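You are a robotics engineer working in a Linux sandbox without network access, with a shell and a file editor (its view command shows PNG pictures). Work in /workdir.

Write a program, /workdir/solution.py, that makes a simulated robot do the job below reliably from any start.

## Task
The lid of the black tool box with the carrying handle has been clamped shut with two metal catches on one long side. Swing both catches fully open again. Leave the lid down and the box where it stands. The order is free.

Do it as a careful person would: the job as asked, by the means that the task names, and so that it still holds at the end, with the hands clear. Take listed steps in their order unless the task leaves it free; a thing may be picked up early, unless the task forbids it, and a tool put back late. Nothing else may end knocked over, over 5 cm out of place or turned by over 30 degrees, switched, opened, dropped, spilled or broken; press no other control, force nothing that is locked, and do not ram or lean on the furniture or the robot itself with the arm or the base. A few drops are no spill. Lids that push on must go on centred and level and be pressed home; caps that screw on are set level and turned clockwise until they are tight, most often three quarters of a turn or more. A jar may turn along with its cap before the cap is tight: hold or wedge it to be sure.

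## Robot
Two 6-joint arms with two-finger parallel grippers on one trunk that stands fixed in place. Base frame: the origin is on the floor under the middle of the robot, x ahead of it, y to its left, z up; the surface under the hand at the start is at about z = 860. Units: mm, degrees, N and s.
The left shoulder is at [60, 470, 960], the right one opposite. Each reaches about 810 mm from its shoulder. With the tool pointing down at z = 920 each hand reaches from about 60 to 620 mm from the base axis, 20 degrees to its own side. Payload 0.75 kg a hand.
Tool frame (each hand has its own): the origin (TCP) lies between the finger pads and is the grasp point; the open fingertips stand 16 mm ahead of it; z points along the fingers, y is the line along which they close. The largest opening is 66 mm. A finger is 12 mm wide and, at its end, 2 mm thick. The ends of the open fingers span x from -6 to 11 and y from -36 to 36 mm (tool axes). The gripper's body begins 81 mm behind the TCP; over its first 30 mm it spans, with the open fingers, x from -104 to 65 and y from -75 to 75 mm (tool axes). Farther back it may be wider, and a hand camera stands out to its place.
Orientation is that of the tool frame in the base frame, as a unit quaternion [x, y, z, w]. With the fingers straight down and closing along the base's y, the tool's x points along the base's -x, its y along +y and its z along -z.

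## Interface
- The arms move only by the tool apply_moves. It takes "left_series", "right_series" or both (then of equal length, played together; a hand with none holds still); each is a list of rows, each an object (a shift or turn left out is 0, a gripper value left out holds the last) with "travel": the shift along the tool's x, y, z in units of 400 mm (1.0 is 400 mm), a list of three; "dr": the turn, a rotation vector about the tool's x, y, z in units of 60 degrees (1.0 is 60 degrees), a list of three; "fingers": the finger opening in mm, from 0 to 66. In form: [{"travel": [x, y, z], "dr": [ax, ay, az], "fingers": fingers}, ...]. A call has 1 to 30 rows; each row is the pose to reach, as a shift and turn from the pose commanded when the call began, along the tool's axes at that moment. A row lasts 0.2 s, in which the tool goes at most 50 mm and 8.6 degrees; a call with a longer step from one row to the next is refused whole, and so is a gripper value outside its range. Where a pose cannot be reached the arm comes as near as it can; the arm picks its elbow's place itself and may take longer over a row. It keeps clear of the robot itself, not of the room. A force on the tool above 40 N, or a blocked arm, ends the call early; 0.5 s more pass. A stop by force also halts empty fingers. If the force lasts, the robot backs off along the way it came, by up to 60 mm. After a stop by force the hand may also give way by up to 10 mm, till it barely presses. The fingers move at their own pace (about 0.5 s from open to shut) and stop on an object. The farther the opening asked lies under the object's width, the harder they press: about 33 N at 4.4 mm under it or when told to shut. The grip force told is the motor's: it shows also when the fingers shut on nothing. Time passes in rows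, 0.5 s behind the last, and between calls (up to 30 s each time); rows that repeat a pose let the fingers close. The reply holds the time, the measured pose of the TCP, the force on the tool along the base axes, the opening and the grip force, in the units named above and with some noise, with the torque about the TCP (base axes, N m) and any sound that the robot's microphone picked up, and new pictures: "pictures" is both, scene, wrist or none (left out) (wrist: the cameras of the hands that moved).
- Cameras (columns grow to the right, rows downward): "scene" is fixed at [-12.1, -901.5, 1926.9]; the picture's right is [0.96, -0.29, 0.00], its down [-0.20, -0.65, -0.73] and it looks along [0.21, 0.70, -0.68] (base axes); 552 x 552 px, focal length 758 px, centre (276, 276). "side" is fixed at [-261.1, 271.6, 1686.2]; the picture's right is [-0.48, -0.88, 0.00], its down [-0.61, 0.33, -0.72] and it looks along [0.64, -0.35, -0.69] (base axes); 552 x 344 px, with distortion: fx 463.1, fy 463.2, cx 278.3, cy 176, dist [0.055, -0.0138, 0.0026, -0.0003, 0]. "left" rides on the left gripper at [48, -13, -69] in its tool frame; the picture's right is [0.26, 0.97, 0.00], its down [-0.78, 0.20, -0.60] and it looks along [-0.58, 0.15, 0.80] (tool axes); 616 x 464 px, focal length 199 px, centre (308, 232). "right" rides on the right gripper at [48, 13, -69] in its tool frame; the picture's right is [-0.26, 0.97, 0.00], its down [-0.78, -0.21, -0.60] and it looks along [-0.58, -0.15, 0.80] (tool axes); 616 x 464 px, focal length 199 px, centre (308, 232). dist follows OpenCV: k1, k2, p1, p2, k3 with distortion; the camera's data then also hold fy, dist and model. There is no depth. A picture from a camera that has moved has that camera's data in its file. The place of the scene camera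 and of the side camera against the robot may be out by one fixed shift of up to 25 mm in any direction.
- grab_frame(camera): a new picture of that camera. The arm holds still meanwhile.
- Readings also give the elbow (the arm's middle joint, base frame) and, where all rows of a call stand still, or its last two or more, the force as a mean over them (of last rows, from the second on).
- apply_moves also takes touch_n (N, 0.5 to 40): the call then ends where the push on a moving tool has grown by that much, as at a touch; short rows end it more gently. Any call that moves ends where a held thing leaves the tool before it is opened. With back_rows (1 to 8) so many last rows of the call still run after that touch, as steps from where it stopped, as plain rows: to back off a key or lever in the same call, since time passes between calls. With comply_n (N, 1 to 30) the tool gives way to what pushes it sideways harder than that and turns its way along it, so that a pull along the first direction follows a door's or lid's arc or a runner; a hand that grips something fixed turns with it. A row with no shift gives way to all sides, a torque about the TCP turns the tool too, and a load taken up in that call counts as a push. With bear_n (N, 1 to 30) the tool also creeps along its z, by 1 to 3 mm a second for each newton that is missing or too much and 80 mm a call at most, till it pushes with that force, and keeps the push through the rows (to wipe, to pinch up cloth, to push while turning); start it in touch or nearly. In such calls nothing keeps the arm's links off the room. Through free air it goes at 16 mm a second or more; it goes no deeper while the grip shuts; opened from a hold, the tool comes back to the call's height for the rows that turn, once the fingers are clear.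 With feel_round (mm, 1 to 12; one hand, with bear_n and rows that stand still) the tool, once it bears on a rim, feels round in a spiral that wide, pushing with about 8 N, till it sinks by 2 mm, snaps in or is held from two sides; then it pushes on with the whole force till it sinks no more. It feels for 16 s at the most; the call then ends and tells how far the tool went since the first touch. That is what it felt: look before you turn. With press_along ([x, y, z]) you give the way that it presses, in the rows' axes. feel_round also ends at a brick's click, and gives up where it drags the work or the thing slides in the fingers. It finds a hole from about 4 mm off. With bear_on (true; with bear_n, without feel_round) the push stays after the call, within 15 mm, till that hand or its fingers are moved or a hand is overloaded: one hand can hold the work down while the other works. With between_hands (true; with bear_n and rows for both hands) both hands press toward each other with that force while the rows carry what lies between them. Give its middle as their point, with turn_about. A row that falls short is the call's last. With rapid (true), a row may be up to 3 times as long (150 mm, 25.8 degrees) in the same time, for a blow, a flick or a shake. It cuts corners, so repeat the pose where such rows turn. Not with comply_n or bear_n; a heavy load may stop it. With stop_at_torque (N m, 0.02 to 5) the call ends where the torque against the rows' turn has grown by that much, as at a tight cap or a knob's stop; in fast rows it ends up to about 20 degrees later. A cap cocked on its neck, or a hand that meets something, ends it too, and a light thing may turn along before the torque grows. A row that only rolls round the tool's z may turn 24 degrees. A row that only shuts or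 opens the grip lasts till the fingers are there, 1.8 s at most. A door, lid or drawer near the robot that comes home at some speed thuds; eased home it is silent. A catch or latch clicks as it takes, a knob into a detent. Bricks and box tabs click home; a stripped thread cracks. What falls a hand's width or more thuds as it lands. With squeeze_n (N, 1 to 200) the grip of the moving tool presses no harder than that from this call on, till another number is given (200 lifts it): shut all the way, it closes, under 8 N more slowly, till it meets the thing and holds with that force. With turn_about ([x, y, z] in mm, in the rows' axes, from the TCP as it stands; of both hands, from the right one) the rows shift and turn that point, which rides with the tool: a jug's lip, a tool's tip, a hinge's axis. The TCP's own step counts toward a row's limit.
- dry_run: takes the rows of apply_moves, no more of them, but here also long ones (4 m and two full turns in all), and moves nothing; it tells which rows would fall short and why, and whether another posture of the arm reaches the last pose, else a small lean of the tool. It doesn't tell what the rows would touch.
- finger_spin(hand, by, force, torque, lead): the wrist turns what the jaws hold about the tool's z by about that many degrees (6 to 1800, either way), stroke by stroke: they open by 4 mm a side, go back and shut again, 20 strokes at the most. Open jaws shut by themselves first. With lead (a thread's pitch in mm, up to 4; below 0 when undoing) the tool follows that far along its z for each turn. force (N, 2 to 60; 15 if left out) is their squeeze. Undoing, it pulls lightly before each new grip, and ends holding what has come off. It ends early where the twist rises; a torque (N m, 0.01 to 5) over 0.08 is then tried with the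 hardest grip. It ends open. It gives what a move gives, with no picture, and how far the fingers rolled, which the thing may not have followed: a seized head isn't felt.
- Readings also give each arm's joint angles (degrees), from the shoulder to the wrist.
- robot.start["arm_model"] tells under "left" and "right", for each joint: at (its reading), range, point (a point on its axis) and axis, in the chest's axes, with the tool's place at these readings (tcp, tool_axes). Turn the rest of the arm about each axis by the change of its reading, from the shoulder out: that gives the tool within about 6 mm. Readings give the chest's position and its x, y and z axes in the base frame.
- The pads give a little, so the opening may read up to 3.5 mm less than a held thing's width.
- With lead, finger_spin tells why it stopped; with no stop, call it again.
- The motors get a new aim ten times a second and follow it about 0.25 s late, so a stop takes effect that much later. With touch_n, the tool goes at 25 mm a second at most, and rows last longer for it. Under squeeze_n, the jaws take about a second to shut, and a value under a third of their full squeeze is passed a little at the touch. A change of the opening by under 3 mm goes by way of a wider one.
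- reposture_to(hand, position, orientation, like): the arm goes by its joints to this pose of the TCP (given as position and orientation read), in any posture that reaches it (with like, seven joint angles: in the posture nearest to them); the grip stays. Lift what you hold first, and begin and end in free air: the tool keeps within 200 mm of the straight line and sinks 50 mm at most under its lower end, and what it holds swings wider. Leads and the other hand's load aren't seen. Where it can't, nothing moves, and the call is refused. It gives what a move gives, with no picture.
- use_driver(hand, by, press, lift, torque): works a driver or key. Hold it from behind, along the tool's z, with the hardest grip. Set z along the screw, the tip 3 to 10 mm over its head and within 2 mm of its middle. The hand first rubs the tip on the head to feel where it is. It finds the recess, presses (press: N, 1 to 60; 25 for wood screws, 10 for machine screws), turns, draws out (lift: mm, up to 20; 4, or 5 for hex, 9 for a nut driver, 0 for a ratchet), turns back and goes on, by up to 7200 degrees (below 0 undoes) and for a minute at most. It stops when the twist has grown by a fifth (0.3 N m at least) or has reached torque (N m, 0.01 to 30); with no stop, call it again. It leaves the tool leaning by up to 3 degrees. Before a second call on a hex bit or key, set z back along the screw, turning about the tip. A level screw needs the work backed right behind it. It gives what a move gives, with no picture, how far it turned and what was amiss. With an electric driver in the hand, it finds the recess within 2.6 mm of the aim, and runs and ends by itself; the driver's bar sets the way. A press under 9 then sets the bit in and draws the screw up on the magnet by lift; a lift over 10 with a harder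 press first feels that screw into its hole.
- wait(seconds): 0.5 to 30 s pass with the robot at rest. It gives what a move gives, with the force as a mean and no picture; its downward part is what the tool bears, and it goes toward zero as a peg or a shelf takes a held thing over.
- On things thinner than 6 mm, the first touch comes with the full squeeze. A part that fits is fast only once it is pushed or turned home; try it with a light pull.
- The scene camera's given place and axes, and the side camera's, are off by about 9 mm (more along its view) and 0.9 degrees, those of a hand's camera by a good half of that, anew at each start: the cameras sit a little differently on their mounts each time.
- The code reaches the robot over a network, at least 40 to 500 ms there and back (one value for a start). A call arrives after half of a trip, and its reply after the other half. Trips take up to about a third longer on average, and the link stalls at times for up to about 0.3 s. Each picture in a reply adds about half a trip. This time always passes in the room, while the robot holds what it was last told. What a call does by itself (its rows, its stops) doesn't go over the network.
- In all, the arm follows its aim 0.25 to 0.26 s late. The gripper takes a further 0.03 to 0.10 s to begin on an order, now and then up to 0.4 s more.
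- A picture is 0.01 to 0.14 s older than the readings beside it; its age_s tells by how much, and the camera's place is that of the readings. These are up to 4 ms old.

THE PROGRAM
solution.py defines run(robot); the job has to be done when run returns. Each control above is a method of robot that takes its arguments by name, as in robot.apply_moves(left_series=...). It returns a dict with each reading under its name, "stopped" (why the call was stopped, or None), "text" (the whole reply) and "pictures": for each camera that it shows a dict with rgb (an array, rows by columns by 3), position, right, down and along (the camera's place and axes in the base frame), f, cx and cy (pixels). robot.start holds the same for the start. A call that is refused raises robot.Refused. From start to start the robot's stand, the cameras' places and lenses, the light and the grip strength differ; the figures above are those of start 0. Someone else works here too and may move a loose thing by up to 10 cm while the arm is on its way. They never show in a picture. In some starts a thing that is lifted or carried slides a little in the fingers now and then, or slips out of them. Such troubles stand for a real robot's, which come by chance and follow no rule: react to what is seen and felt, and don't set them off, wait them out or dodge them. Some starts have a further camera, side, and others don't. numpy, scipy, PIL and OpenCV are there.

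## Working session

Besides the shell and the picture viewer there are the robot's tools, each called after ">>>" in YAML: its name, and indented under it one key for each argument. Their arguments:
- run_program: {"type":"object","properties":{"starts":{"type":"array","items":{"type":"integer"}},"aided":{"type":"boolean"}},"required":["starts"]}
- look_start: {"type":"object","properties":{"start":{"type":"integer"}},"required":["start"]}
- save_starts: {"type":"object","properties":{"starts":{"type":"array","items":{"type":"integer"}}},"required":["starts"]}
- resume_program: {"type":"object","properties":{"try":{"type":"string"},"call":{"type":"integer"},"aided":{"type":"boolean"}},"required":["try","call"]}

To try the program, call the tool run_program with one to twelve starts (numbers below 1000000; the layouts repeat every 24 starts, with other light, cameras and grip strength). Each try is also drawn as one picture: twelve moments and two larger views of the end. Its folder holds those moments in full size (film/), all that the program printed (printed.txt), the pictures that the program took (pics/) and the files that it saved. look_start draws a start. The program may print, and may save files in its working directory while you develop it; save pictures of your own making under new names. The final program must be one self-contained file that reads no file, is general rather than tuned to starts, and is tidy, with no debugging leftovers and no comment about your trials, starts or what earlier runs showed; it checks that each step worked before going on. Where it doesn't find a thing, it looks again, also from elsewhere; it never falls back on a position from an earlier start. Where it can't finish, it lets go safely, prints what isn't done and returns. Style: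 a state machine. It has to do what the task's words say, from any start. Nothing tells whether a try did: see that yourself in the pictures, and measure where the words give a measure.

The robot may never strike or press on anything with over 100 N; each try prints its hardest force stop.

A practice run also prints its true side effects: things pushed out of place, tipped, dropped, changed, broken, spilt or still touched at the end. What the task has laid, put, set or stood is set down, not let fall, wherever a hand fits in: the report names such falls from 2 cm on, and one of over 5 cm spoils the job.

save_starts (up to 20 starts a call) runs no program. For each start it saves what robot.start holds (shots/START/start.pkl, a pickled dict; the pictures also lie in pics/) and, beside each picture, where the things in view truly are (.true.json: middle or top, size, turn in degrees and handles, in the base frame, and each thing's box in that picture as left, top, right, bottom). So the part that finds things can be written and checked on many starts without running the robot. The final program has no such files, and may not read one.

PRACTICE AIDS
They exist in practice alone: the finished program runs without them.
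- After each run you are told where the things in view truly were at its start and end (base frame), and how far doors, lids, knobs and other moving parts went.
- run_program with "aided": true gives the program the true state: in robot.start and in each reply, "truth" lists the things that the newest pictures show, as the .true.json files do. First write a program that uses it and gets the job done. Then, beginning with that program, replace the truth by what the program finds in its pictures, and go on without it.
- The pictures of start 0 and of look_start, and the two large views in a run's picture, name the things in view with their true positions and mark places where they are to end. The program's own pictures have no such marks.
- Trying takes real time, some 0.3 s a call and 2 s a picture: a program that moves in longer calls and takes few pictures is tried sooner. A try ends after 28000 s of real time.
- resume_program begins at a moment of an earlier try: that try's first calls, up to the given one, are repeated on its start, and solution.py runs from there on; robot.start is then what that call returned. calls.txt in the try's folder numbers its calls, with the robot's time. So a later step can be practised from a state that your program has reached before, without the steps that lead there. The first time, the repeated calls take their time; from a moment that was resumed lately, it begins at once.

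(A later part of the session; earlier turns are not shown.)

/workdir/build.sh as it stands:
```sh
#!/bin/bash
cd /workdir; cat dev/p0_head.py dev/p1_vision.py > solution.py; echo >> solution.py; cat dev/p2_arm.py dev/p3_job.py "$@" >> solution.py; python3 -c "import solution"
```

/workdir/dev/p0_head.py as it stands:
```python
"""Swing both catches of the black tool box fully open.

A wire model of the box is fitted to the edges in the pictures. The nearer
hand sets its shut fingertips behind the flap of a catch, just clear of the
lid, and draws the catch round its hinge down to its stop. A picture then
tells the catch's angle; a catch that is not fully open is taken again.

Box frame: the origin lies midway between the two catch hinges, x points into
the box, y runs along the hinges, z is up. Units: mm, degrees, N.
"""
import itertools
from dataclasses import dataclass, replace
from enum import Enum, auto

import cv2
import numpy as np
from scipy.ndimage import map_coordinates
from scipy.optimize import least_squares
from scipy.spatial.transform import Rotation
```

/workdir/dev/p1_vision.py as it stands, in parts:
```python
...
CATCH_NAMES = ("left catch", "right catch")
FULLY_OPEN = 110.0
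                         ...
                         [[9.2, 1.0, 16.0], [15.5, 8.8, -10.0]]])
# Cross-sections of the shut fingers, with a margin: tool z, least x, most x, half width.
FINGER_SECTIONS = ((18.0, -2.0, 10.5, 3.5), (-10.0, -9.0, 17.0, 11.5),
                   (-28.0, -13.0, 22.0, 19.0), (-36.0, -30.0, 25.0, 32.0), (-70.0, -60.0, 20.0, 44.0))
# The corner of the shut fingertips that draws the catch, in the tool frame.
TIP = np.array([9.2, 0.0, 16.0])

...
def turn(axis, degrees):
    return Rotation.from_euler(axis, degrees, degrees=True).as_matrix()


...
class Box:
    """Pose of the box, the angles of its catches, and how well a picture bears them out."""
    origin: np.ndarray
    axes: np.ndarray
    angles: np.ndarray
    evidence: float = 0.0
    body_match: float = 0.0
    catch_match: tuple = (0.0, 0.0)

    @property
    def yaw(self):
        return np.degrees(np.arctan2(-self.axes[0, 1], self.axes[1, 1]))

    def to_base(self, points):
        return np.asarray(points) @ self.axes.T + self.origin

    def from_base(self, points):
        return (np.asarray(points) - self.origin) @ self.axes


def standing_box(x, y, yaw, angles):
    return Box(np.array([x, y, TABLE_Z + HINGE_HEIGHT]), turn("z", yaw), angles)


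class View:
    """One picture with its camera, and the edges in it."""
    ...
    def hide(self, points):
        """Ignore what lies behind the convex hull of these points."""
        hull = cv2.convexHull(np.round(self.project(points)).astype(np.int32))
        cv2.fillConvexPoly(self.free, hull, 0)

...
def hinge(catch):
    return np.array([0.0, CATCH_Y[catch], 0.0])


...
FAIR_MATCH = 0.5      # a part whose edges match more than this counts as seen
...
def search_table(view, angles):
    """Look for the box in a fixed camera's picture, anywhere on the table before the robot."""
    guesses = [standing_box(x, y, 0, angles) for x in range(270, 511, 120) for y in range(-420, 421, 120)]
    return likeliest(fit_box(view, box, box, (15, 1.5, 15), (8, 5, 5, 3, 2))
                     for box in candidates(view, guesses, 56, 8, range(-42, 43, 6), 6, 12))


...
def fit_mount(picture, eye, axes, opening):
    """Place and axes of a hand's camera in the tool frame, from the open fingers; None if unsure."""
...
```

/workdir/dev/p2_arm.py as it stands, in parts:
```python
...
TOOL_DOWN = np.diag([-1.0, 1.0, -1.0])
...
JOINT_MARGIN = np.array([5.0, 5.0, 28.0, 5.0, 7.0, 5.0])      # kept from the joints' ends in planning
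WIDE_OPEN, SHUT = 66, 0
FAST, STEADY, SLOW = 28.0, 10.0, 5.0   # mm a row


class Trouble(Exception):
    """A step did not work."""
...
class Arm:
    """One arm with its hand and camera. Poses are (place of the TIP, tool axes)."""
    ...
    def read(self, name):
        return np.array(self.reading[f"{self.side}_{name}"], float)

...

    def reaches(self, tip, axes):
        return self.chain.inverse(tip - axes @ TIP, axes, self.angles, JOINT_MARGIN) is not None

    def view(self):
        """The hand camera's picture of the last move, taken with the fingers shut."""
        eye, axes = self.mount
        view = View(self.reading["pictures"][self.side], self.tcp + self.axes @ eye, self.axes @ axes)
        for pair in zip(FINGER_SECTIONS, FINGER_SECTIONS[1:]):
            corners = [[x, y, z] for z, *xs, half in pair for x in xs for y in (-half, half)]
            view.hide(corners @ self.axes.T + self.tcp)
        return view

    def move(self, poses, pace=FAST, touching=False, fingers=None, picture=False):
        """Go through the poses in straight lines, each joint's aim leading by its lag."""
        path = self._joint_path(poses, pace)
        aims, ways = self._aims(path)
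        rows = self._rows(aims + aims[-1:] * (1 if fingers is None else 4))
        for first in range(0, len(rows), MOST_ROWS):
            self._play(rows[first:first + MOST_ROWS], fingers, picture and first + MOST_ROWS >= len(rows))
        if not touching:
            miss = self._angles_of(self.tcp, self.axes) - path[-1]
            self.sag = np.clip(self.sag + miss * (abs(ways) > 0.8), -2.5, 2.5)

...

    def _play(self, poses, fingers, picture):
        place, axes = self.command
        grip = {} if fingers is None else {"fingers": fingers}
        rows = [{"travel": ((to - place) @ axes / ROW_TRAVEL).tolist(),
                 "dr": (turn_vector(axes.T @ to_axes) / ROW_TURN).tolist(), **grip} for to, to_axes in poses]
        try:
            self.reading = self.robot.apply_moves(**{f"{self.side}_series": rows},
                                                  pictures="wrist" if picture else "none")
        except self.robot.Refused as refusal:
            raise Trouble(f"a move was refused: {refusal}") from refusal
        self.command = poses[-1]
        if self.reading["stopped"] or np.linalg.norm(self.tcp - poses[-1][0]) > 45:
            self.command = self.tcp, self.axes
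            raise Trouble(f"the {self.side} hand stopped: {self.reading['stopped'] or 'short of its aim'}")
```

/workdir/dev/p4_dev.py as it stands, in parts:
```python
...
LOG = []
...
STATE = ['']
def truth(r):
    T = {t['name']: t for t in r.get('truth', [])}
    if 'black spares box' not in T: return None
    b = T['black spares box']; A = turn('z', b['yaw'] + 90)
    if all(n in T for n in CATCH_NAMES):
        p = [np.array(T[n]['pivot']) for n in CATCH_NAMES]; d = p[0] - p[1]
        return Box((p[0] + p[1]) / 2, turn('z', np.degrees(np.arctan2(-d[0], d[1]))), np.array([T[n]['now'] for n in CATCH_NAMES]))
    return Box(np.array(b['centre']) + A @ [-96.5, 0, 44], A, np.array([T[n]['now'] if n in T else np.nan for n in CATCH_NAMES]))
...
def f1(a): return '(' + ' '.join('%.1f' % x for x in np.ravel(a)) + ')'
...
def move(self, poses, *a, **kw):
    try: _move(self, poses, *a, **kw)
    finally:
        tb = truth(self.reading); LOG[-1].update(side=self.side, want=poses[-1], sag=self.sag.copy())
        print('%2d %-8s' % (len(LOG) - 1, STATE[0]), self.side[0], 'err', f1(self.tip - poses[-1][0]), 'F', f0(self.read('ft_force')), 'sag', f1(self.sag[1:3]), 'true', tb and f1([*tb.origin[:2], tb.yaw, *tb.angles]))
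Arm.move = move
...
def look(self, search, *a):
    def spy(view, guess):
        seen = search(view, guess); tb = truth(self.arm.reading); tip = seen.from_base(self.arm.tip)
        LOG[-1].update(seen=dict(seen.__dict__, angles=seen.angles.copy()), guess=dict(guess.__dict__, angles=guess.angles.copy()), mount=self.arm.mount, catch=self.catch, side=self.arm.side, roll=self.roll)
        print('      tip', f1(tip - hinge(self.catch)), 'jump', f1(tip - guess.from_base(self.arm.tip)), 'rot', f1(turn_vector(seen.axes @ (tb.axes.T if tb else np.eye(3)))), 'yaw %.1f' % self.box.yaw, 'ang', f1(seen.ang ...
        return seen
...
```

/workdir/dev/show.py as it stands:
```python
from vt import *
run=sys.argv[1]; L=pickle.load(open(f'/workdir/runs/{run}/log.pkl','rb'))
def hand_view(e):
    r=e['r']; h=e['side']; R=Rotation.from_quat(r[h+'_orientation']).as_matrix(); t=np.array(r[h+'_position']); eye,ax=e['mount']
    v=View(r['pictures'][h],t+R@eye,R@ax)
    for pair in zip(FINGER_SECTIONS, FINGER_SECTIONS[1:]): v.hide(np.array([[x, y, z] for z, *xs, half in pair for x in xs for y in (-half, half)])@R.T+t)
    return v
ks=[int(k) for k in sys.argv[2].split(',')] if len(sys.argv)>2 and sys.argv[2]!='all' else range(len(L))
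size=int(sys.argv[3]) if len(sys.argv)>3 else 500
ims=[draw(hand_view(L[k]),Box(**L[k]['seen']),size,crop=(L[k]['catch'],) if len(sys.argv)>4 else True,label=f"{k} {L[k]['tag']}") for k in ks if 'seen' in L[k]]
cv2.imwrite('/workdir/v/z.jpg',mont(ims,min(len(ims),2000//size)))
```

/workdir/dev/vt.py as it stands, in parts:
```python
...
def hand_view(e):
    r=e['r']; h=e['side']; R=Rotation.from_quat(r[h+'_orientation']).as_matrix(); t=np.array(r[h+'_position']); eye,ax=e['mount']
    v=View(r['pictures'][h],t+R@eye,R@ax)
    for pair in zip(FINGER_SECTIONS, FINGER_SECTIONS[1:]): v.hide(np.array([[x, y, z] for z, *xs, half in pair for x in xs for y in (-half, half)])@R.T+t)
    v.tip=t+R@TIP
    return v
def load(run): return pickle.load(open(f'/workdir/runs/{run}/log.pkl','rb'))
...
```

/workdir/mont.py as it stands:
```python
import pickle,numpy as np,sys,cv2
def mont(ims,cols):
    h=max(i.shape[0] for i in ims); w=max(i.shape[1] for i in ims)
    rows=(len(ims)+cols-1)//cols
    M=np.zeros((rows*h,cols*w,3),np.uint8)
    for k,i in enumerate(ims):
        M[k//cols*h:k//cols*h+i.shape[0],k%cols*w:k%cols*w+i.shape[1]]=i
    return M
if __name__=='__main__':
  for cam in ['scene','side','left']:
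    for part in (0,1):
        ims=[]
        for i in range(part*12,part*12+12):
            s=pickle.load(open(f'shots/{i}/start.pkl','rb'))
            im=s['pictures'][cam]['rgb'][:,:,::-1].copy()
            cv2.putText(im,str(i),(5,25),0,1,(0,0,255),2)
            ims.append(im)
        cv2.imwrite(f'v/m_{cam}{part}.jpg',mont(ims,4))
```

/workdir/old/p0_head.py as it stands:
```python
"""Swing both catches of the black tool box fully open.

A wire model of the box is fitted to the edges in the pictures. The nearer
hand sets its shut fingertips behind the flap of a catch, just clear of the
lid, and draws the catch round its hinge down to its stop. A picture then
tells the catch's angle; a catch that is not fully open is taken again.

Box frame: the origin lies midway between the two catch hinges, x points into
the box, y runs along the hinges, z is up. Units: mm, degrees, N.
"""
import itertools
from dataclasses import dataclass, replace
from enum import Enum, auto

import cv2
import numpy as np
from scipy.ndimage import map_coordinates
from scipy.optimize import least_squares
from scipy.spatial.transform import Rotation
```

View /workdir/v/z.jpg

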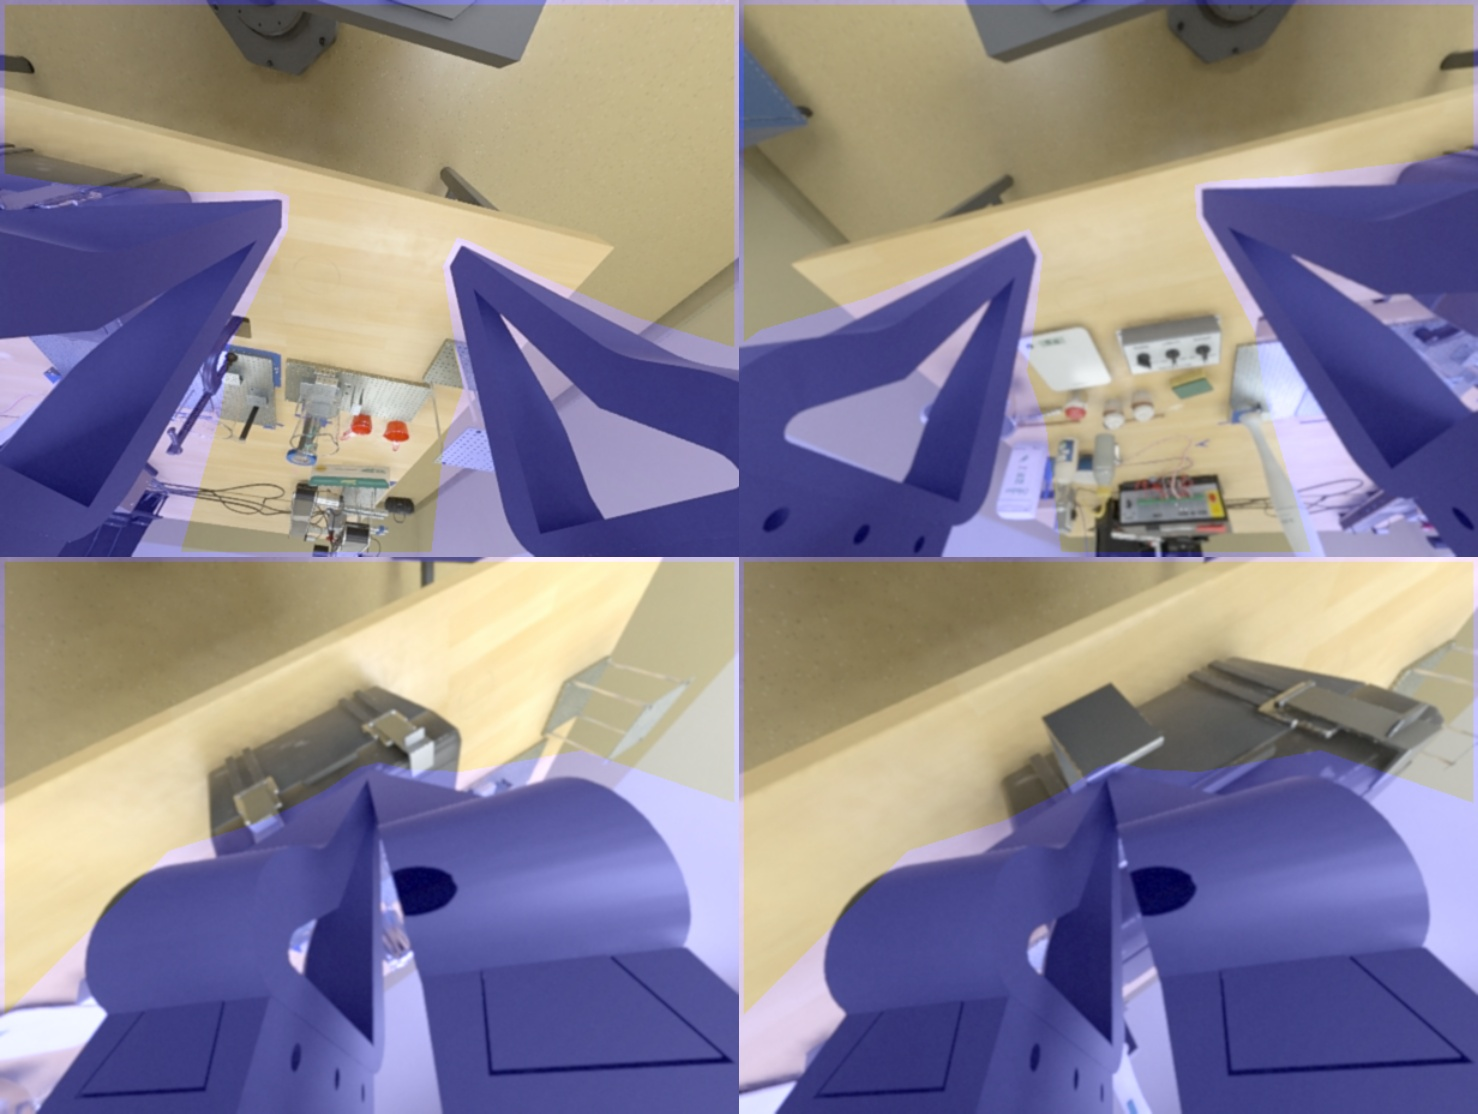

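```bash
cd /workdir && python3 - <<'E'
import re
def sub(path, a, b):
    s=open(path).read(); assert a in s, (path,a); open(path,'w').write(s.replace(a,b))
sub('dev/p1_vision.py','''# Cross-sections of the shut fingers, with a margin: tool z, least x, most x, half width.''','''# Cross-sections of a finger, with a margin: tool z, least x, most x, thickness.''')
sub('dev/p1_vision.py','''# The corner of the shut fingertips that draws the catch, in the tool frame.
TIP = np.array([9.2, 0.0, 16.0])''','''# The point between the fingertips that takes hold of a catch, in the tool frame.
TIP = np.array([4.0, 0.0, 6.0])''')
sub('dev/p2_arm.py','''        """The hand camera's picture of the last move, taken with the fingers shut."""''','''        """The hand camera's picture of the last move, without what the fingers hide."""''')
sub('dev/p2_arm.py','''        for pair in zip(FINGER_SECTIONS, FINGER_SECTIONS[1:]):
            corners = [[x, y, z] for z, *xs, half in pair for x in xs for y in (-half, half)]
''','''        for pair, sign in itertools.product(zip(FINGER_SECTIONS, FINGER_SECTIONS[1:]), (1, -1)):
            corners = [[x, sign * (self.opening / 2 + y), z]
                       for z, *xs, thickness in pair for x in xs for y in (-1.5, thickness)]
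''')
sub('dev/p2_arm.py','''    def reaches(self, tip, axes):''','''    @property
    def opening(self):
        return float(self.read("gripper_width"))

    def reaches(self, tip, axes):''')
sub('dev/p2_arm.py','''rows},
                                                  pictures=''','''rows}, squeeze_n=SQUEEZE,
                                                  pictures=''')
sub('dev/p2_arm.py','''WIDE_OPEN, SHUT = 66, 0
''','''WIDE_OPEN, SHUT = 66, 0
SQUEEZE = 5.0
''')
sub('dev/p2_arm.py','''    def move(self, poses, pace=FAST, touching=False, fingers=None, picture=False):''','''    def set_fingers(self, opening, picture=False):
        self._play([self.command] * 2, picture, fingers=opening)

    def move(self, poses, pace=FAST, touching=False, picture=False):''')
sub('dev/p2_arm.py','''aims + aims[-1:] * (1 if fingers is None else 4))''','''aims + aims[-1:])''')
sub('dev/p2_arm.py','''MOST_ROWS], fingers, picture and''','''MOST_ROWS], picture and''')
sub('dev/p2_arm.py','''    def _play(self, poses, fingers, picture):
        place, axes = self.command
        grip = {} if fingers is None else {"fingers": fingers}
''','''    def _play(self, poses, picture, **grip):
        place, axes = self.command
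''')
E
cat > dev/p3_job.py <<'E'

# ------------------------------------------------------------------- the job
# Places of a waiting tip: x, y outward from its shoulder, z. The later ones give other views.
RESTS = np.array([[290.0, 0.0, 1150.0], [330.0, 50.0, 1180.0], [250.0, -40.0, 1160.0], [230.0, 110.0, 1170.0]])
# Places of the tip for looking at a catch, from its hinge; y is toward the arm's own side.
LOOKOUTS = np.array([[-105.0, 0.0, 165.0], [-90.0, 50.0, 190.0], [-120.0, -30.0, 150.0]])
# The hands scan the table round these places if the fixed cameras do not lead to the box.
SCAN_PLACES = [(380.0, y) for y in (0.0, 240.0, -240.0)]
LEAST_EVIDENCE = 60.0
HOLD = np.array([-2.0, 0.0, 73.0])   # where a shut catch is pinched, from its hinge
CATCH_WIDTH = 27.6
STAND_OFF = 45.0       # how far the hand waits behind the hold
LEAST_LEAN = 25
STAGES = (12.0, 90.0)  # angles at which the swing pauses for a look
OVERRUN = 4.0
OPEN_ENOUGH = 105.0
MOST_SWINGS, MOST_SETBACKS = 4, 12


class State(Enum):
    PARK = auto()
    FIND = auto()
    CHOOSE = auto()
    INSPECT = auto()
    ALIGN = auto()
    GRIP = auto()
    SWING = auto()
    RELEASE = auto()
    RECOVER = auto()
    FINISH = auto()
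    END = auto()


def heading(vector):
    return np.degrees(np.arctan2(vector[1], vector[0]))


def hold_at(angle):
    return turn("y", -angle) @ HOLD


class Job:
    def __init__(self, robot):
        self.robot = robot
        self.arms = [Arm(robot, side) for side in ("left", "right")]
        self.arm = None       # the arm at work
        self.catch = None     # the catch in hand
        self.box = None       # level pose of the box, in terms of the working arm's readings
        self.leads = []       # places where the box may be, still to be looked at
        self.lean = LEAST_LEAN
        self.opened = [False, False]
        self.swings = [0, 0]
        self.setbacks = 0

    def run(self):
        steps = {State.PARK: self.park, State.FIND: self.find, State.CHOOSE: self.choose,
                 State.INSPECT: self.inspect, State.ALIGN: self.align, State.GRIP: self.grip,
                 State.SWING: self.swing, State.RELEASE: self.release,
                 State.RECOVER: self.recover, State.FINISH: self.finish}
        state = State.PARK
        while state is not State.END:
            try:
                state = steps[state]()
            except Trouble as trouble:
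                print(f"{state.name}: {trouble}")
                self.setbacks += 1
                state = State.RECOVER if self.setbacks < MOST_SETBACKS else State.FINISH

    # ---------------------------------------------------------------- states
    def park(self):
        """Take both hands aside and measure how each camera sits against its fingers."""
        for arm in self.arms:
            if arm.mount is None:
                self.rest(arm, RESTS[self.setbacks % len(RESTS)], picture=True)
                arm.mount = fit_mount(arm.reading["pictures"][arm.side], *arm.given_mount, arm.opening)
            if arm.mount is None:
                raise Trouble(f"the {arm.side} camera does not show its fingers clearly")
        return State.FIND

    def find(self):
        """Take the next place where the box may be, first those that the fixed cameras show."""
        if not self.leads:
            angles = np.zeros(2) if self.box is None else self.box.angles
            cameras = ["scene"] + ["side"] * ("side" in self.robot.start["pictures"])
            fits = [search_table(View(self.robot.grab_frame(camera=name)["pictures"][name]), angles)
                    for name in cameras]
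            self.leads = [standing_box(*fit.origin[:2], fit.yaw, angles)
                          for fit in sorted(fits, key=lambda fit: -fit.evidence) if fit.evidence > LEAST_EVIDENCE]
            self.leads += [standing_box(x, y, 0, angles) for x, y in SCAN_PLACES]
        self.box = self.leads.pop(0)
        return State.CHOOSE

    def choose(self):
        """Take the next catch and the arm for it; the other arm goes aside."""
        catch, arm = self.next_work()
        if catch is None:
            return State.FINISH
        if self.arm not in (None, arm):
            self.rest(self.arm, RESTS[0])
        self.catch, self.arm = catch, arm
        return State.INSPECT

    def inspect(self):
        """Look at the box from in front and above, and read the angles of its catches."""
        self.arm.move([self.lookout()], picture=True)
        self.look(search_near)
        self.leads = []
        return State.ALIGN if self.next_work() == (self.catch, self.arm) else State.CHOOSE

    def align(self):
        """Bring the open fingers before the catch, then to both sides of it."""
        self.lean = self.least_lean(self.hold() + [0, 0, STAND_OFF / 2])
        was_read, was_seen = self.arm.tip, self.box.from_base(self.arm.tip)
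        self.arm.move([self.pose(self.hold(), self.lean, STAND_OFF)], picture=True)
        seen = self.look(follow)
        self.correct_yaw(seen, self.arm.tip - was_read, seen.from_base(self.arm.tip) - was_seen)
        for _ in range(3):
            self.arm.move([self.pose(self.hold(), self.lean)], STEADY, picture=True)
            self.look(follow)
            if np.all(abs(self.tip_from_hinge() - self.hold()) < [3, 2.5, 4]):
                return State.GRIP
        raise Trouble("the fingers do not settle at the catch")

    def grip(self):
        self.arm.set_fingers(SHUT)
        if abs(self.arm.opening - CATCH_WIDTH) > 8:
            raise Trouble(f"the fingers do not hold the {CATCH_NAMES[self.catch]}")
        return State.SWING

    def swing(self):
        self.swings[self.catch] += 1
        for angle in (*STAGES, FULLY_OPEN + OVERRUN):
            by = angle - self.box.angles[self.catch]
            if by > 2:
                start = self.tip_from_hinge()
                self.arm.move([self.pose(turn("y", -part) @ start, self.lean)
                               for part in np.linspace(0, by, int(by / 5) + 2)[1:]], STEADY, touching=True, picture=True)
                self.box.angles[self.catch] = min(angle, FULLY_OPEN)
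                self.look(follow)
        return State.RELEASE

    def release(self):
        self.let_go(picture=True)
        self.opened[self.catch] = self.look(follow).angles[self.catch] >= OPEN_ENOUGH
        if not self.opened[self.catch]:
            raise Trouble("not fully open")
        self.arm.move([self.lookout()])
        return State.CHOOSE

    def recover(self):
        """Get clear of the box and begin again with finding it."""
        if self.arm is not None:
            self.let_go()
            self.arm.move([self.lookout()])
        return State.PARK

    def finish(self):
        try:
            if self.arm is not None:
                self.let_go()
                self.rest(self.arm, RESTS[0])
        except Trouble as trouble:
            print(f"The hand could not be taken aside: {trouble}")
        for name, opened in zip(CATCH_NAMES, self.opened):
            print(f"The {name} is fully open." if opened else f"NOT DONE: the {name} was not seen fully open.")
        return State.END

    # ---------------------------------------------------------------- moving
    def next_work(self):
        """A catch still to be opened, the inner one first, and the nearer arm. Near ties change nothing."""
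        places = {catch: self.box.to_base(hinge(catch)) for catch in range(2)
                  if not self.opened[catch] and self.swings[catch] < MOST_SWINGS}
        if not places:
            return None, None
        catch = min(places, key=lambda catch: abs(places[catch][1]) - 40 * (catch == self.catch))
        return catch, min(self.arms, key=lambda arm: np.linalg.norm(places[catch] - arm.shoulder) - 25 * (arm is self.arm))

    def lookout(self):
        point = LOOKOUTS[self.setbacks % len(LOOKOUTS)] * [1, self.arm.outward, 1]
        return self.pose(point, self.least_lean(point))

    def rest(self, arm, place, **options):
        arm.move([(place * [1, arm.outward, 1] + [0, arm.shoulder[1], 0], TOOL_DOWN)], **options)

    def let_go(self, **options):
        if self.arm.opening < WIDE_OPEN - 5:
            self.arm.set_fingers(WIDE_OPEN)
        if np.linalg.norm(self.tip_from_hinge()) < 100:
            self.arm.move([(self.arm.tip - STAND_OFF * self.arm.axes[:, 2], self.arm.axes)], STEADY, **options)

    def hold(self):
        return hold_at(self.box.angles[self.catch])

    def pose(self, point, lean, back=0.0):
        """Tip at, or so far behind, a point given from the hinge; the fingers close along the hinge."""
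        axes = turn("y", -lean) @ TOOL_DOWN
        return self.box.to_base(hinge(self.catch) + point - back * axes[:, 2]), self.arm.skew @ self.box.axes @ axes

    def least_lean(self, point):
        for lean in range(LEAST_LEAN, 62, 3):
            if self.arm.reaches(*self.pose(point, lean)):
                return lean
        raise Trouble(f"the {CATCH_NAMES[self.catch]} is out of reach")

    # --------------------------------------------------------------- looking
    def tip_from_hinge(self):
        return self.box.from_base(self.arm.tip) - hinge(self.catch)

    def look(self, search):
        """Update the box from the working hand's newest picture, and return it as seen."""
        skew, tip = self.arm.skew, self.arm.tip
        guess = Box(tip + skew @ (self.box.origin - tip), skew @ self.box.axes, self.box.angles)
        seen = search(self.arm.view(), guess)
        if seen.evidence < 2 * LEAST_EVIDENCE or min(seen.body_match, seen.catch_match[self.catch]) < FAIR_MATCH:
            raise Trouble(f"the {CATCH_NAMES[self.catch]} is not where it was expected")
        self.adopt(seen, self.box.yaw + seen.yaw - guess.yaw)
        return seen

    def correct_yaw(self, seen, way_read, way_seen):
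        """One way of the tip, as read and as seen, tells the box's yaw without the wrist's error."""
        if np.linalg.norm(way_seen[:2]) > 70:
            error = (heading(way_read) - heading(way_seen) - seen.yaw + 180) % 360 - 180
            self.adopt(seen, seen.yaw + np.clip(error, -7, 7))

    def adopt(self, seen, yaw):
        """Set the box level, at this yaw, so that it lies against the tip as it was seen."""
        axes, tip = turn("z", yaw), self.arm.tip
        self.arm.skew = seen.axes @ axes.T
        self.box = Box(tip - axes @ seen.from_base(tip), axes, seen.angles.copy())


def run(robot):
    Job(robot).run()
E
sed -i "s/, roll=self.roll)/, lean=self.lean)/; s/'sag', f1(self.sag\[1:3\])/'grip', f1([self.opening, self.read('gripper_force')])/" dev/p4_dev.py
cat >> dev/p4_dev.py <<'E'
_sf = Arm.set_fingers
def set_fingers(self, *a, **kw):
    try: _sf(self, *a, **kw)
    finally:
        tb = truth(self.reading)
        print('%2d %-8s' % (len(LOG) - 1, STATE[0]), self.side[0], 'fingers', f1([self.opening, self.read('gripper_force')]), 'true', tb and f1([*tb.origin[:2], tb.yaw, *tb.angles]))
Arm.set_fingers = set_fingers
E
echo "MOST_SETBACKS = 2" > dev/p6_tmp.py
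./build.sh dev/p4_dev.py dev/p6_tmp.py
```

```text
(no output)
```

>>> run_program:
  starts: [8]
  aided: true

```text
start 8: the program ran to its end; ended at 98 s after 24 calls; force stops 0; side effects: none; picture: runs/011_start8/film.png
truly, at the start (base frame, mm): left catch middle [406.0, 184.0, 1012.0], turned to -0.0 degrees (shut 0.0, open 110.0); right catch middle [406.0, 16.0, 1012.0], turned to -0.0 degrees (shut 0.0, open 110.0); black spares box lid middle [499.0, 100.0, 1026.0], turned to -0.0 degrees (shut 0.0, open 105.0); black spares box middle [500.0, 100.0, 921.0], turned -90.0 degrees
truly, at the end (base frame, mm): left catch middle [401.0, 190.0, 1012.0], turned to -0.0 degrees (shut 0.0, open 110.0); right catch middle [391.0, 22.0, 1012.0], turned to -0.0 degrees (shut 0.0, open 110.0); black spares box lid middle [489.0, 100.0, 1026.0], turned to -0.0 degrees (shut 0.0, open 105.0)
truly, parts that move: left catch turns from 0 (shut) to 110 (open) degrees: -0 at the start, -0 to -0 on the way, -0 at the end; right catch turns from 0 (shut) to 110 (open) degrees: -0 at the start, -0 to 0.8 on the way, -0 at the end; black spares box lid turns from 0 (shut) to 105 (open) degrees: -0 at the start, -0 to -0 on the way, -0 at the end
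SWING: the right catch is not where it was expected
SWING: the left hand stopped: stopped in row 4 (left hand): the held thing left the tool; the commanded pose is now the measured one
NOT DONE: the left catch was not seen fully open.
NOT DONE: the right catch was not seen fully open.
```

```bash
cd /workdir && cat runs/011_start8/out.txt; cd dev; python3 - <<'E'
s=open('vt.py').read()
a="    for pair in zip(FINGER_SECTIONS, FINGER_SECTIONS[1:]): v.hide(np.array([[x, y, z] for z, *xs, half in pair for x in xs for y in (-half, half)])@R.T+t)\n"
b="    for pair,sg in itertools.product(zip(FINGER_SECTIONS, FINGER_SECTIONS[1:]),(1,-1)): v.hide(np.array([[x, sg*(r[h+'_gripper_width']/2+y), z] for z, *xs, half in pair for x in xs for y in (-1.5, half)])@R.T+t)\n"
open('vt.py','w').write(s.replace(a,b))
L=open('show.py').read().split('\n'); open('show.py','w').write('\n'.join(L[:2]+L[7:]))
E
python3 show.py 011_start8 all 500
```

```text
 1 park     l err (1.5 0.2 -2.1) F (12 -3 9) grip (66.1 0.1) true None
  mount (-3.3 -4.3 8.6 2.1 -0.2 0.5)
 2 park     r err (0.6 -0.0 -2.3) F (11 -0 12) grip (66.1 0.0) true None
  mount (-0.4 -4.3 -4.4 -1.2 0.4 -0.1)
 5 inspect  l err (-2.5 -4.0 -4.7) F (-6 28 -17) grip (66.1 0.0) true (403.0 100.0 -0.0 -0.0 -0.0)
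      tip (-106.9 -18.7 163.8) jump (0.6 -14.8 3.5) rot (-2.2 2.8 -2.4) yaw 0.1 ang (0.0 0.9) ev 374 m 0.70 0.71
 6 align    l err (0.5 0.4 1.2) F (-4 6 0) grip (66.1 0.0) true (403.0 100.0 -0.0 -0.0 -0.0)
      tip (-20.2 -3.5 112.4) jump (1.5 -4.0 -2.5) rot (-3.4 2.8 -1.7) yaw -2.3 ang (0.0 0.0) ev 546 m 0.64 0.79
 7 align    l err (-3.8 4.8 -7.5) F (16 -27 9) grip (66.1 0.0) true (403.0 100.0 -0.0 -0.0 -0.0)
      tip (-4.4 4.6 64.9) jump (1.4 -0.2 -0.5) rot (-3.2 2.7 -1.0) yaw 0.4 ang (0.0 0.0) ev 461 m 0.60 0.77
 8 align    l err (0.9 -1.7 -1.6) F (4 -6 6) grip (66.1 0.0) true (403.0 100.0 -0.0 -0.0 -0.0)
      tip (-1.5 -1.7 71.8) jump (-0.3 -0.0 0.4) rot (-3.2 2.6 -1.2) yaw 1.0 ang (0.0 0.0) ev 467 m 0.62 0.78
 9 grip     l fingers (27.9 6.7) true (403.5 99.0 0.3 -0.0 -0.0)
10 swing    l err (4.4 4.6 2.0) F (16 -22 5) grip (28.1 7.3) true (397.5 103.0 -1.7 -0.0 0.8)
      tip (-3.6 0.5 75.2) jump (8.7 -2.7 2.0) rot (-2.9 2.6 -0.9) yaw 0.8 ang (0.0 11.4) ev 251 m 0.58 0.33
SWING: the right catch is not where it was expected
11 recover  l fingers (66.1 0.1) true (397.0 103.0 -2.0 -0.0 -0.0)
12 recover  l err (-1.5 0.5 3.3) F (-0 3 -10) grip (66.1 0.1) true (397.0 103.0 -2.0 -0.0 -0.0)
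13 recover  l err (-1.5 1.6 3.3) F (2 -1 -10) grip (66.1 0.1) true (397.0 103.0 -2.0 -0.0 -0.0)
16 inspect  l err (0.6 1.3 -2.9) F (-9 23 -18) grip (66.1 0.1) true (397.0 103.0 -2.0 -0.0 -0.0)
      tip (-85.0 35.4 188.6) jump (4.4 -15.9 1.5) rot (-3.0 2.8 -1.9) yaw -1.5 ang (0.0 0.3) ev 394 m 0.74 0.80
17 align    l err (3.4 -0.2 -2.4) F (-14 22 -12) grip (66.1 0.0) true (397.0 103.0 -2.0 -0.0 -0.0)
      tip (-19.5 -0.2 110.9) jump (-1.5 -0.1 -0.5) rot (-3.5 2.9 -1.4) yaw -1.9 ang (0.0 0.6) ev 540 m 0.64 0.81
18 align    l err (-1.2 2.2 -0.7) F (2 -4 8) grip (66.1 0.1) true (397.0 103.0 -2.0 -0.0 -0.0)
      tip (-3.1 2.0 72.0) jump (0.9 -0.2 -0.3) rot (-3.3 2.9 -0.8) yaw -1.3 ang (0.0 0.3) ev 488 m 0.65 0.79
19 grip     l fingers (27.9 5.4) true (397.0 104.5 -2.1 -0.0 -0.0)
20 swing    l err (2.5 2.3 2.7) F (17 -24 7) grip (27.7 5.2) true (393.5 106.5 -3.8 -0.0 0.5)
      tip (-7.6 -0.4 67.1) jump (6.2 -3.9 0.5) rot (-3.3 2.8 -0.4) yaw -0.7 ang (0.3 0.8) ev 390 m 0.63 0.77
   ! stopped in row 4 (left hand): the held thing left the tool; the commanded pose is now the measured one
21 swing    l err (50.4 -1.3 80.7) F (-10 19 -9) grip (20.3 0.0) true (393.5 106.0 -3.1 -0.0 -0.0)
SWING: the left hand stopped: stopped in row 4 (left hand): the held thing left the tool; the commanded pose is now the measured one
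22 finish   l fingers (65.5 0.1) true (393.5 106.0 -3.1 -0.0 -0.0)
23 finish   l err (0.2 0.5 7.8) F (0 -0 -10) grip (65.5 0.1) true (393.5 106.0 -3.1 -0.0 -0.0)
24 finish   l err (-1.7 -0.8 -1.0) F (-8 -2 -10) grip (65.5 0.1) true None
NOT DONE: the left catch was not seen fully open.
NOT DONE: the right catch was not seen fully open.
```

View /workdir/v/z.jpg

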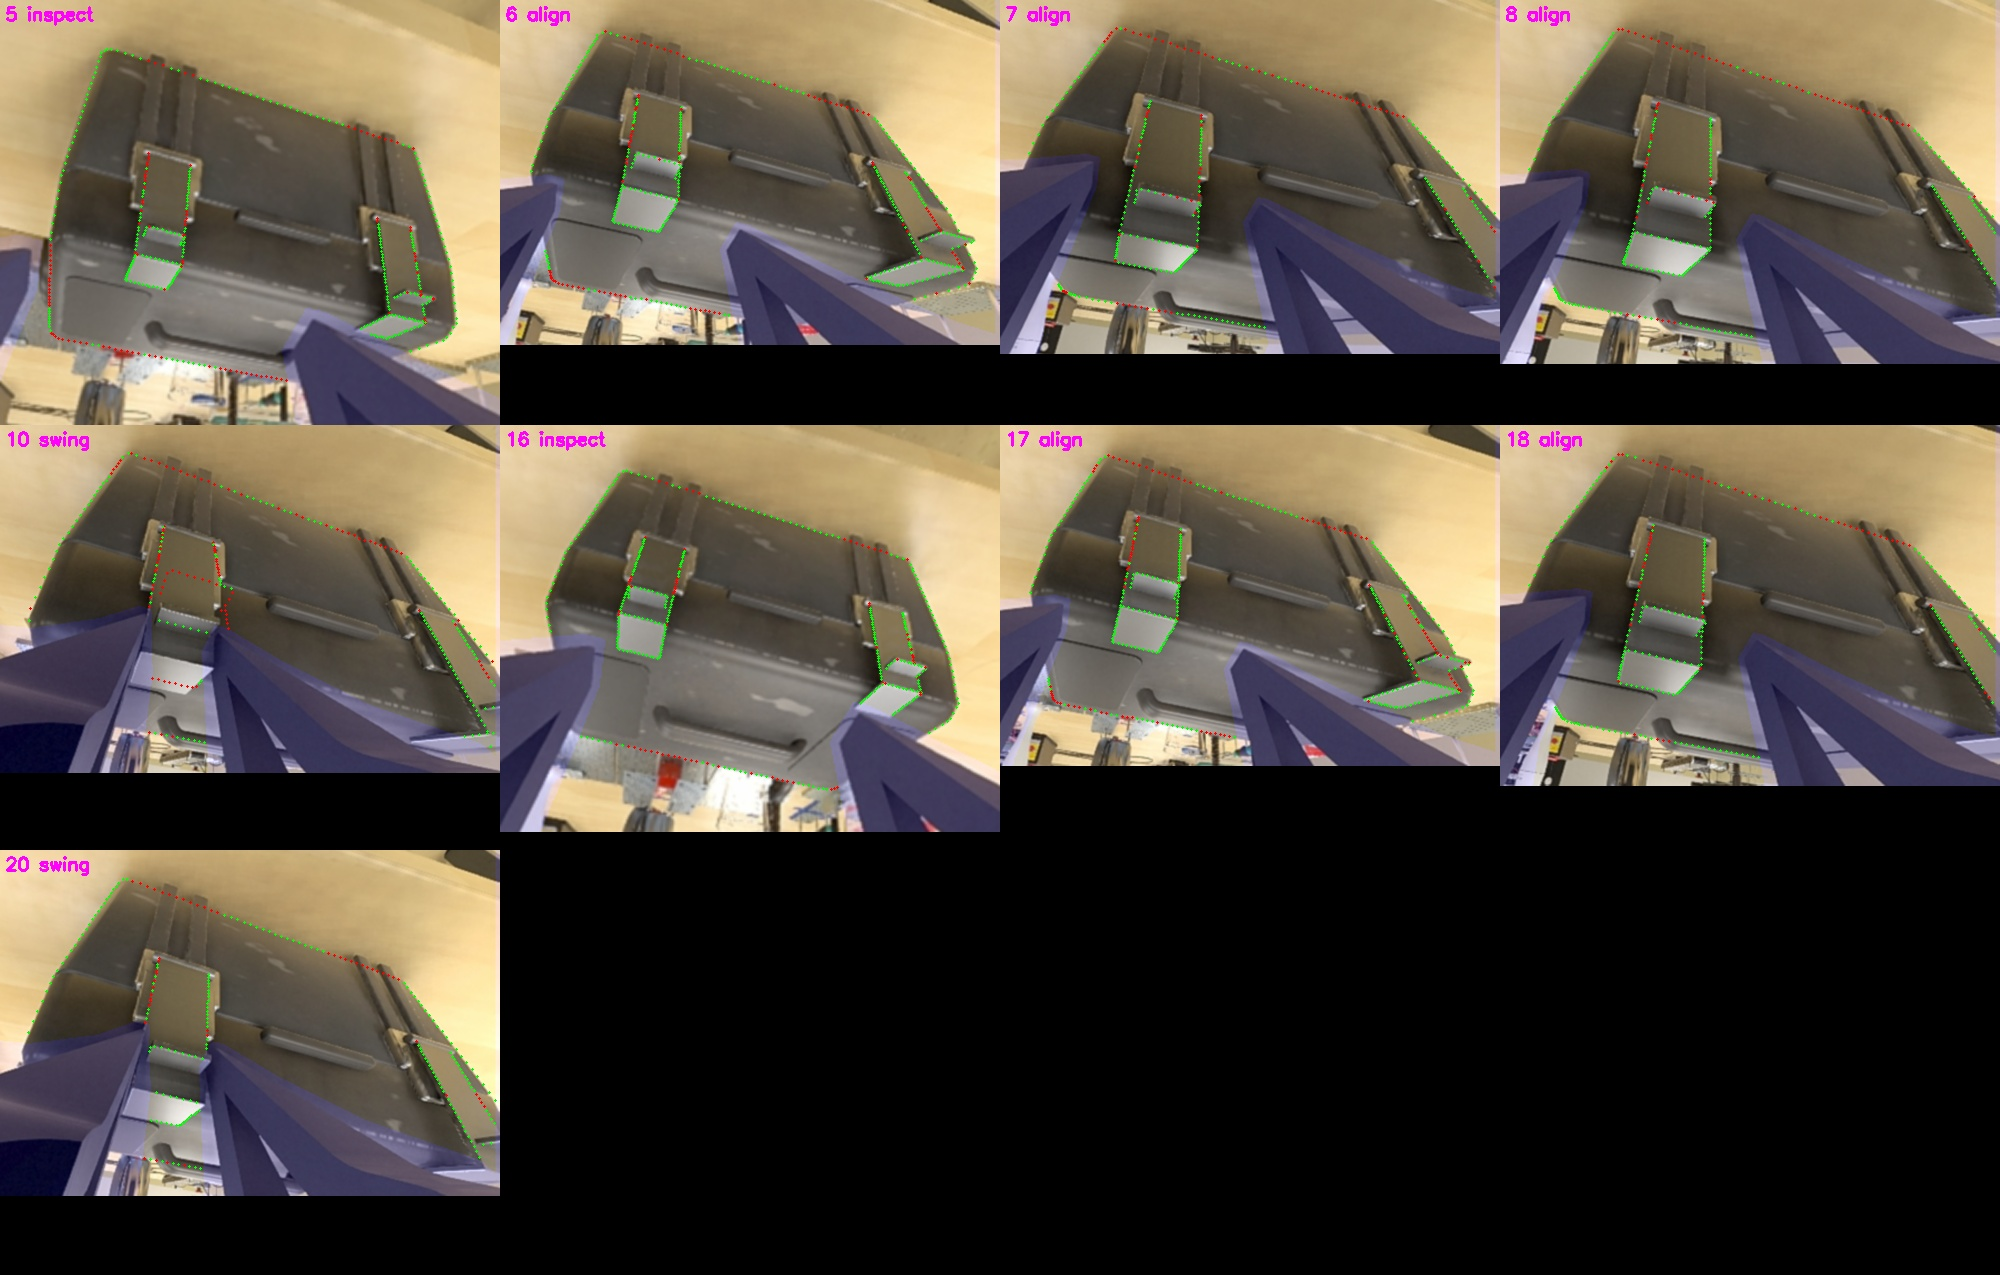

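```bash
cd /workdir/dev && cat > t_raw.py <<'E'
from vt import *
L=load(sys.argv[1])
for k in range(int(sys.argv[2]),min(int(sys.argv[3]),len(L))):
    r=L[k]['r']
    if 't' not in r: continue
    h=L[k].get('side') or ('left' if 'left_series' in L[k].get('kw',{}) else 'right')
    tip=np.array(r[h+'_position'])+Rotation.from_quat(r[h+'_orientation']).as_matrix()@TIP
    print(k,L[k]['tag'],r['t'],tip,np.array(r[h+'_joint angles']),np.array(r[h+'_ft_force']),[(t['name'][:5],t.get('pivot'),t.get('tilt')) for t in r.get('truth',[]) if 'lid' not in t['name']])
E
python3 t_raw.py 011_start8 5 23; python3 -c "
from vt import *
L=load('011_start8'); print(L[9]['r']['text'])"
```

```text
5 inspect 21.2 [ 293.4   -0.2 1125.3] [ 74.6  35.3   0.   28.4 -31.3 105.6  62.7] [ -6.   28.  -16.6] [('left ', [403.0, 184.0, 965.0], None), ('right', [403.0, 16.0, 965.0], None), ('black', None, 0)]
6 align 29.1 [ 379.3   15.5 1076.4] [ 61.1  35.2   0.   35.9 -17.9  94.3  55.9] [-3.9  6.1  0.1] [('left ', [403.0, 184.0, 965.0], None), ('right', [403.0, 16.0, 965.0], None), ('black', None, 0)]
7 align 33.5 [ 393.6   23.9 1029.5] [ 58.9  32.6   0.   49.3 -16.5  84.4  57.6] [ 16.4 -27.4   8.9] [('left ', [403.0, 184.0, 965.0], None), ('right', [403.0, 16.0, 965.0], None), ('black', None, 0), ('right', None, 180), ('middl', None, 180)]
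8 align 36.9 [ 397.    17.7 1035.9] [ 59.2  34.5   0.   45.  -17.2  86.2  57.9] [ 3.8 -6.3  5.9] [('left ', [403.0, 184.0, 965.0], None), ('right', [403.0, 16.0, 965.0], None), ('black', None, 0), ('right', None, 180), ('middl', None, 180)]
9 grip 42.8 [ 396.8   18.  1037.2] [ 59.3  34.6   0.   44.6 -17.5  86.7  57.9] [-10.1  17.9  -0.1] [('left ', [403.0, 183.0, 965.0], None), ('right', [404.0, 15.0, 965.0], None), ('black', None, 0), ('right', None, 180), ('middl', None, 180)]
10 swing 45.0 [ 386.    22.4 1037.3] [ 60.2  31.2   0.   50.7 -18.2  83.9  59.4] [ 16.1 -22.    4.8] [('left ', [400.0, 187.0, 965.0], None), ('right', [395.0, 19.0, 965.0], None), ('black', None, 0), ('right', None, 180), ('middl', None, 180)]
11 recover 47.9 [ 381.9   19.4 1036.6] [ 60.6  31.1   0.   51.  -17.8  83.7  59.6] [ 15.8 -26.3   8.2] [('left ', [400.0, 187.0, 965.0], None), ('right', [394.0, 19.0, 965.0], None), ('black', None, 0), ('right', None, 180)]
12 recover 51.0 [ 363.1   22.5 1081.4] [ 62.3  30.1   0.   43.9 -18.1  91.6  58.4] [-0.4  2.7 -9.9] [('left ', [400.0, 187.0, 965.0], None), ('right', [394.0, 19.0, 965.0], None), ('black', None, 0)]
13 recover 53.8 [ 306.3   69.7 1157.4] [ 66.3  17.8   0.   48.4 -19.5 100.1  60.2] [ 1.9 -1.4 -9.6] [('left ', [400.0, 187.0, 965.0], None), ('right', [394.0, 19.0, 965.0], None), ('black', None, 0)]
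16 inspect 63.1 [ 304.9   60.5 1152.1] [ 66.5  19.5   0.   46.6 -18.5 100.3  57.9] [ -8.6  22.7 -17.6] [('left ', [400.0, 187.0, 965.0], None), ('right', [394.0, 19.0, 965.0], None), ('black', None, 0)]
17 align 70.7 [ 370.6   22.8 1074.8] [ 61.2  30.6   0.   44.2 -16.7  90.5  55.9] [-13.8  22.  -11.7] [('left ', [400.0, 187.0, 965.0], None), ('right', [394.0, 19.0, 965.0], None), ('black', None, 0)]
18 align 75.0 [ 386.2   24.8 1036.3] [ 59.3  29.7   0.   53.2 -16.1  81.9  56.8] [ 1.6 -4.   8. ] [('left ', [400.0, 187.0, 965.0], None), ('right', [394.0, 19.0, 965.0], None), ('black', None, 0), ('right', None, 180), ('middl', None, 180)]
19 grip 80.3 [ 386.3   24.  1030.2] [ 59.4  30.2   0.   53.5 -16.2  81.6  56.9] [-5.9  7.3 -0.5] [('left ', [400.0, 188.0, 965.0], None), ('right', [394.0, 21.0, 965.0], None), ('black', None, 0), ('right', None, 180), ('middl', None, 180)]
20 swing 82.5 [ 375.5   26.4 1030.9] [ 60.7  27.9   0.   57.3 -17.5  80.2  59.8] [ 17.2 -24.1   7.1] [('left ', [399.0, 190.0, 965.0], None), ('right', [388.0, 23.0, 965.0], None), ('black', None, 0)]
21 swing 85.7 [ 366.3   27.3 1037.8] [ 61.4  25.4   0.   60.3 -17.4  78.5  59.6] [-9.6 18.7 -9.3] [('left ', [398.0, 190.0, 965.0], None), ('right', [389.0, 22.0, 965.0], None), ('black', None, 0)]
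22 finish 87.7 [ 366.8   27.3 1038.3] [ 61.4  25.4   0.   60.2 -17.4  78.6  59.5] [-5.3  9.2 -3.1] [('left ', [398.0, 190.0, 965.0], None), ('right', [389.0, 22.0, 965.0], None), ('black', None, 0)]
t: 42.8
left_position: [398.2, 18.3, 1044.3]
left_orientation: [0.001, 0.981, -0.024, 0.193]
left_ft_force: [-10.1, 17.9, -0.1]
left_mean force: [-10.14, 17.46, -4.3]
left_moment: [-0.21, -0.21, -0.1]
left_gripper_width: 27.9
left_gripper_force: 6.7
left_joint angles: [59.3, 34.6, 0.0, 44.6, -17.5, 86.7, 57.9]
left_elbow: [171.9, 280.9, 1172.8]
right_position: [292.7, -469.1, 1153.9]
right_orientation: [-0.003, 1.0, 0.0, 0.0]
right_ft_force: [2.4, 0.7, 1.8]
right_mean force: [3.24, 0.1, 1.18]
right_moment: [-0.03, 0.06, -0.02]
right_gripper_width: 66.1
right_gripper_force: 0.0
right_joint angles: [0.2, -21.1, 0.0, 93.2, 0.0, 108.0, -0.2]
right_elbow: [6.9, -470.0, 1260.9]
left joints allow a turn about the tool's z of: [230.0, -110.0]
chest position: [-0.0, 0.4, 960.1]
chest axes: [[1.0, 0.0, 0.0], [0.0, 1.0, -0.0001], [0.0, 0.0001, 1.0]]
```

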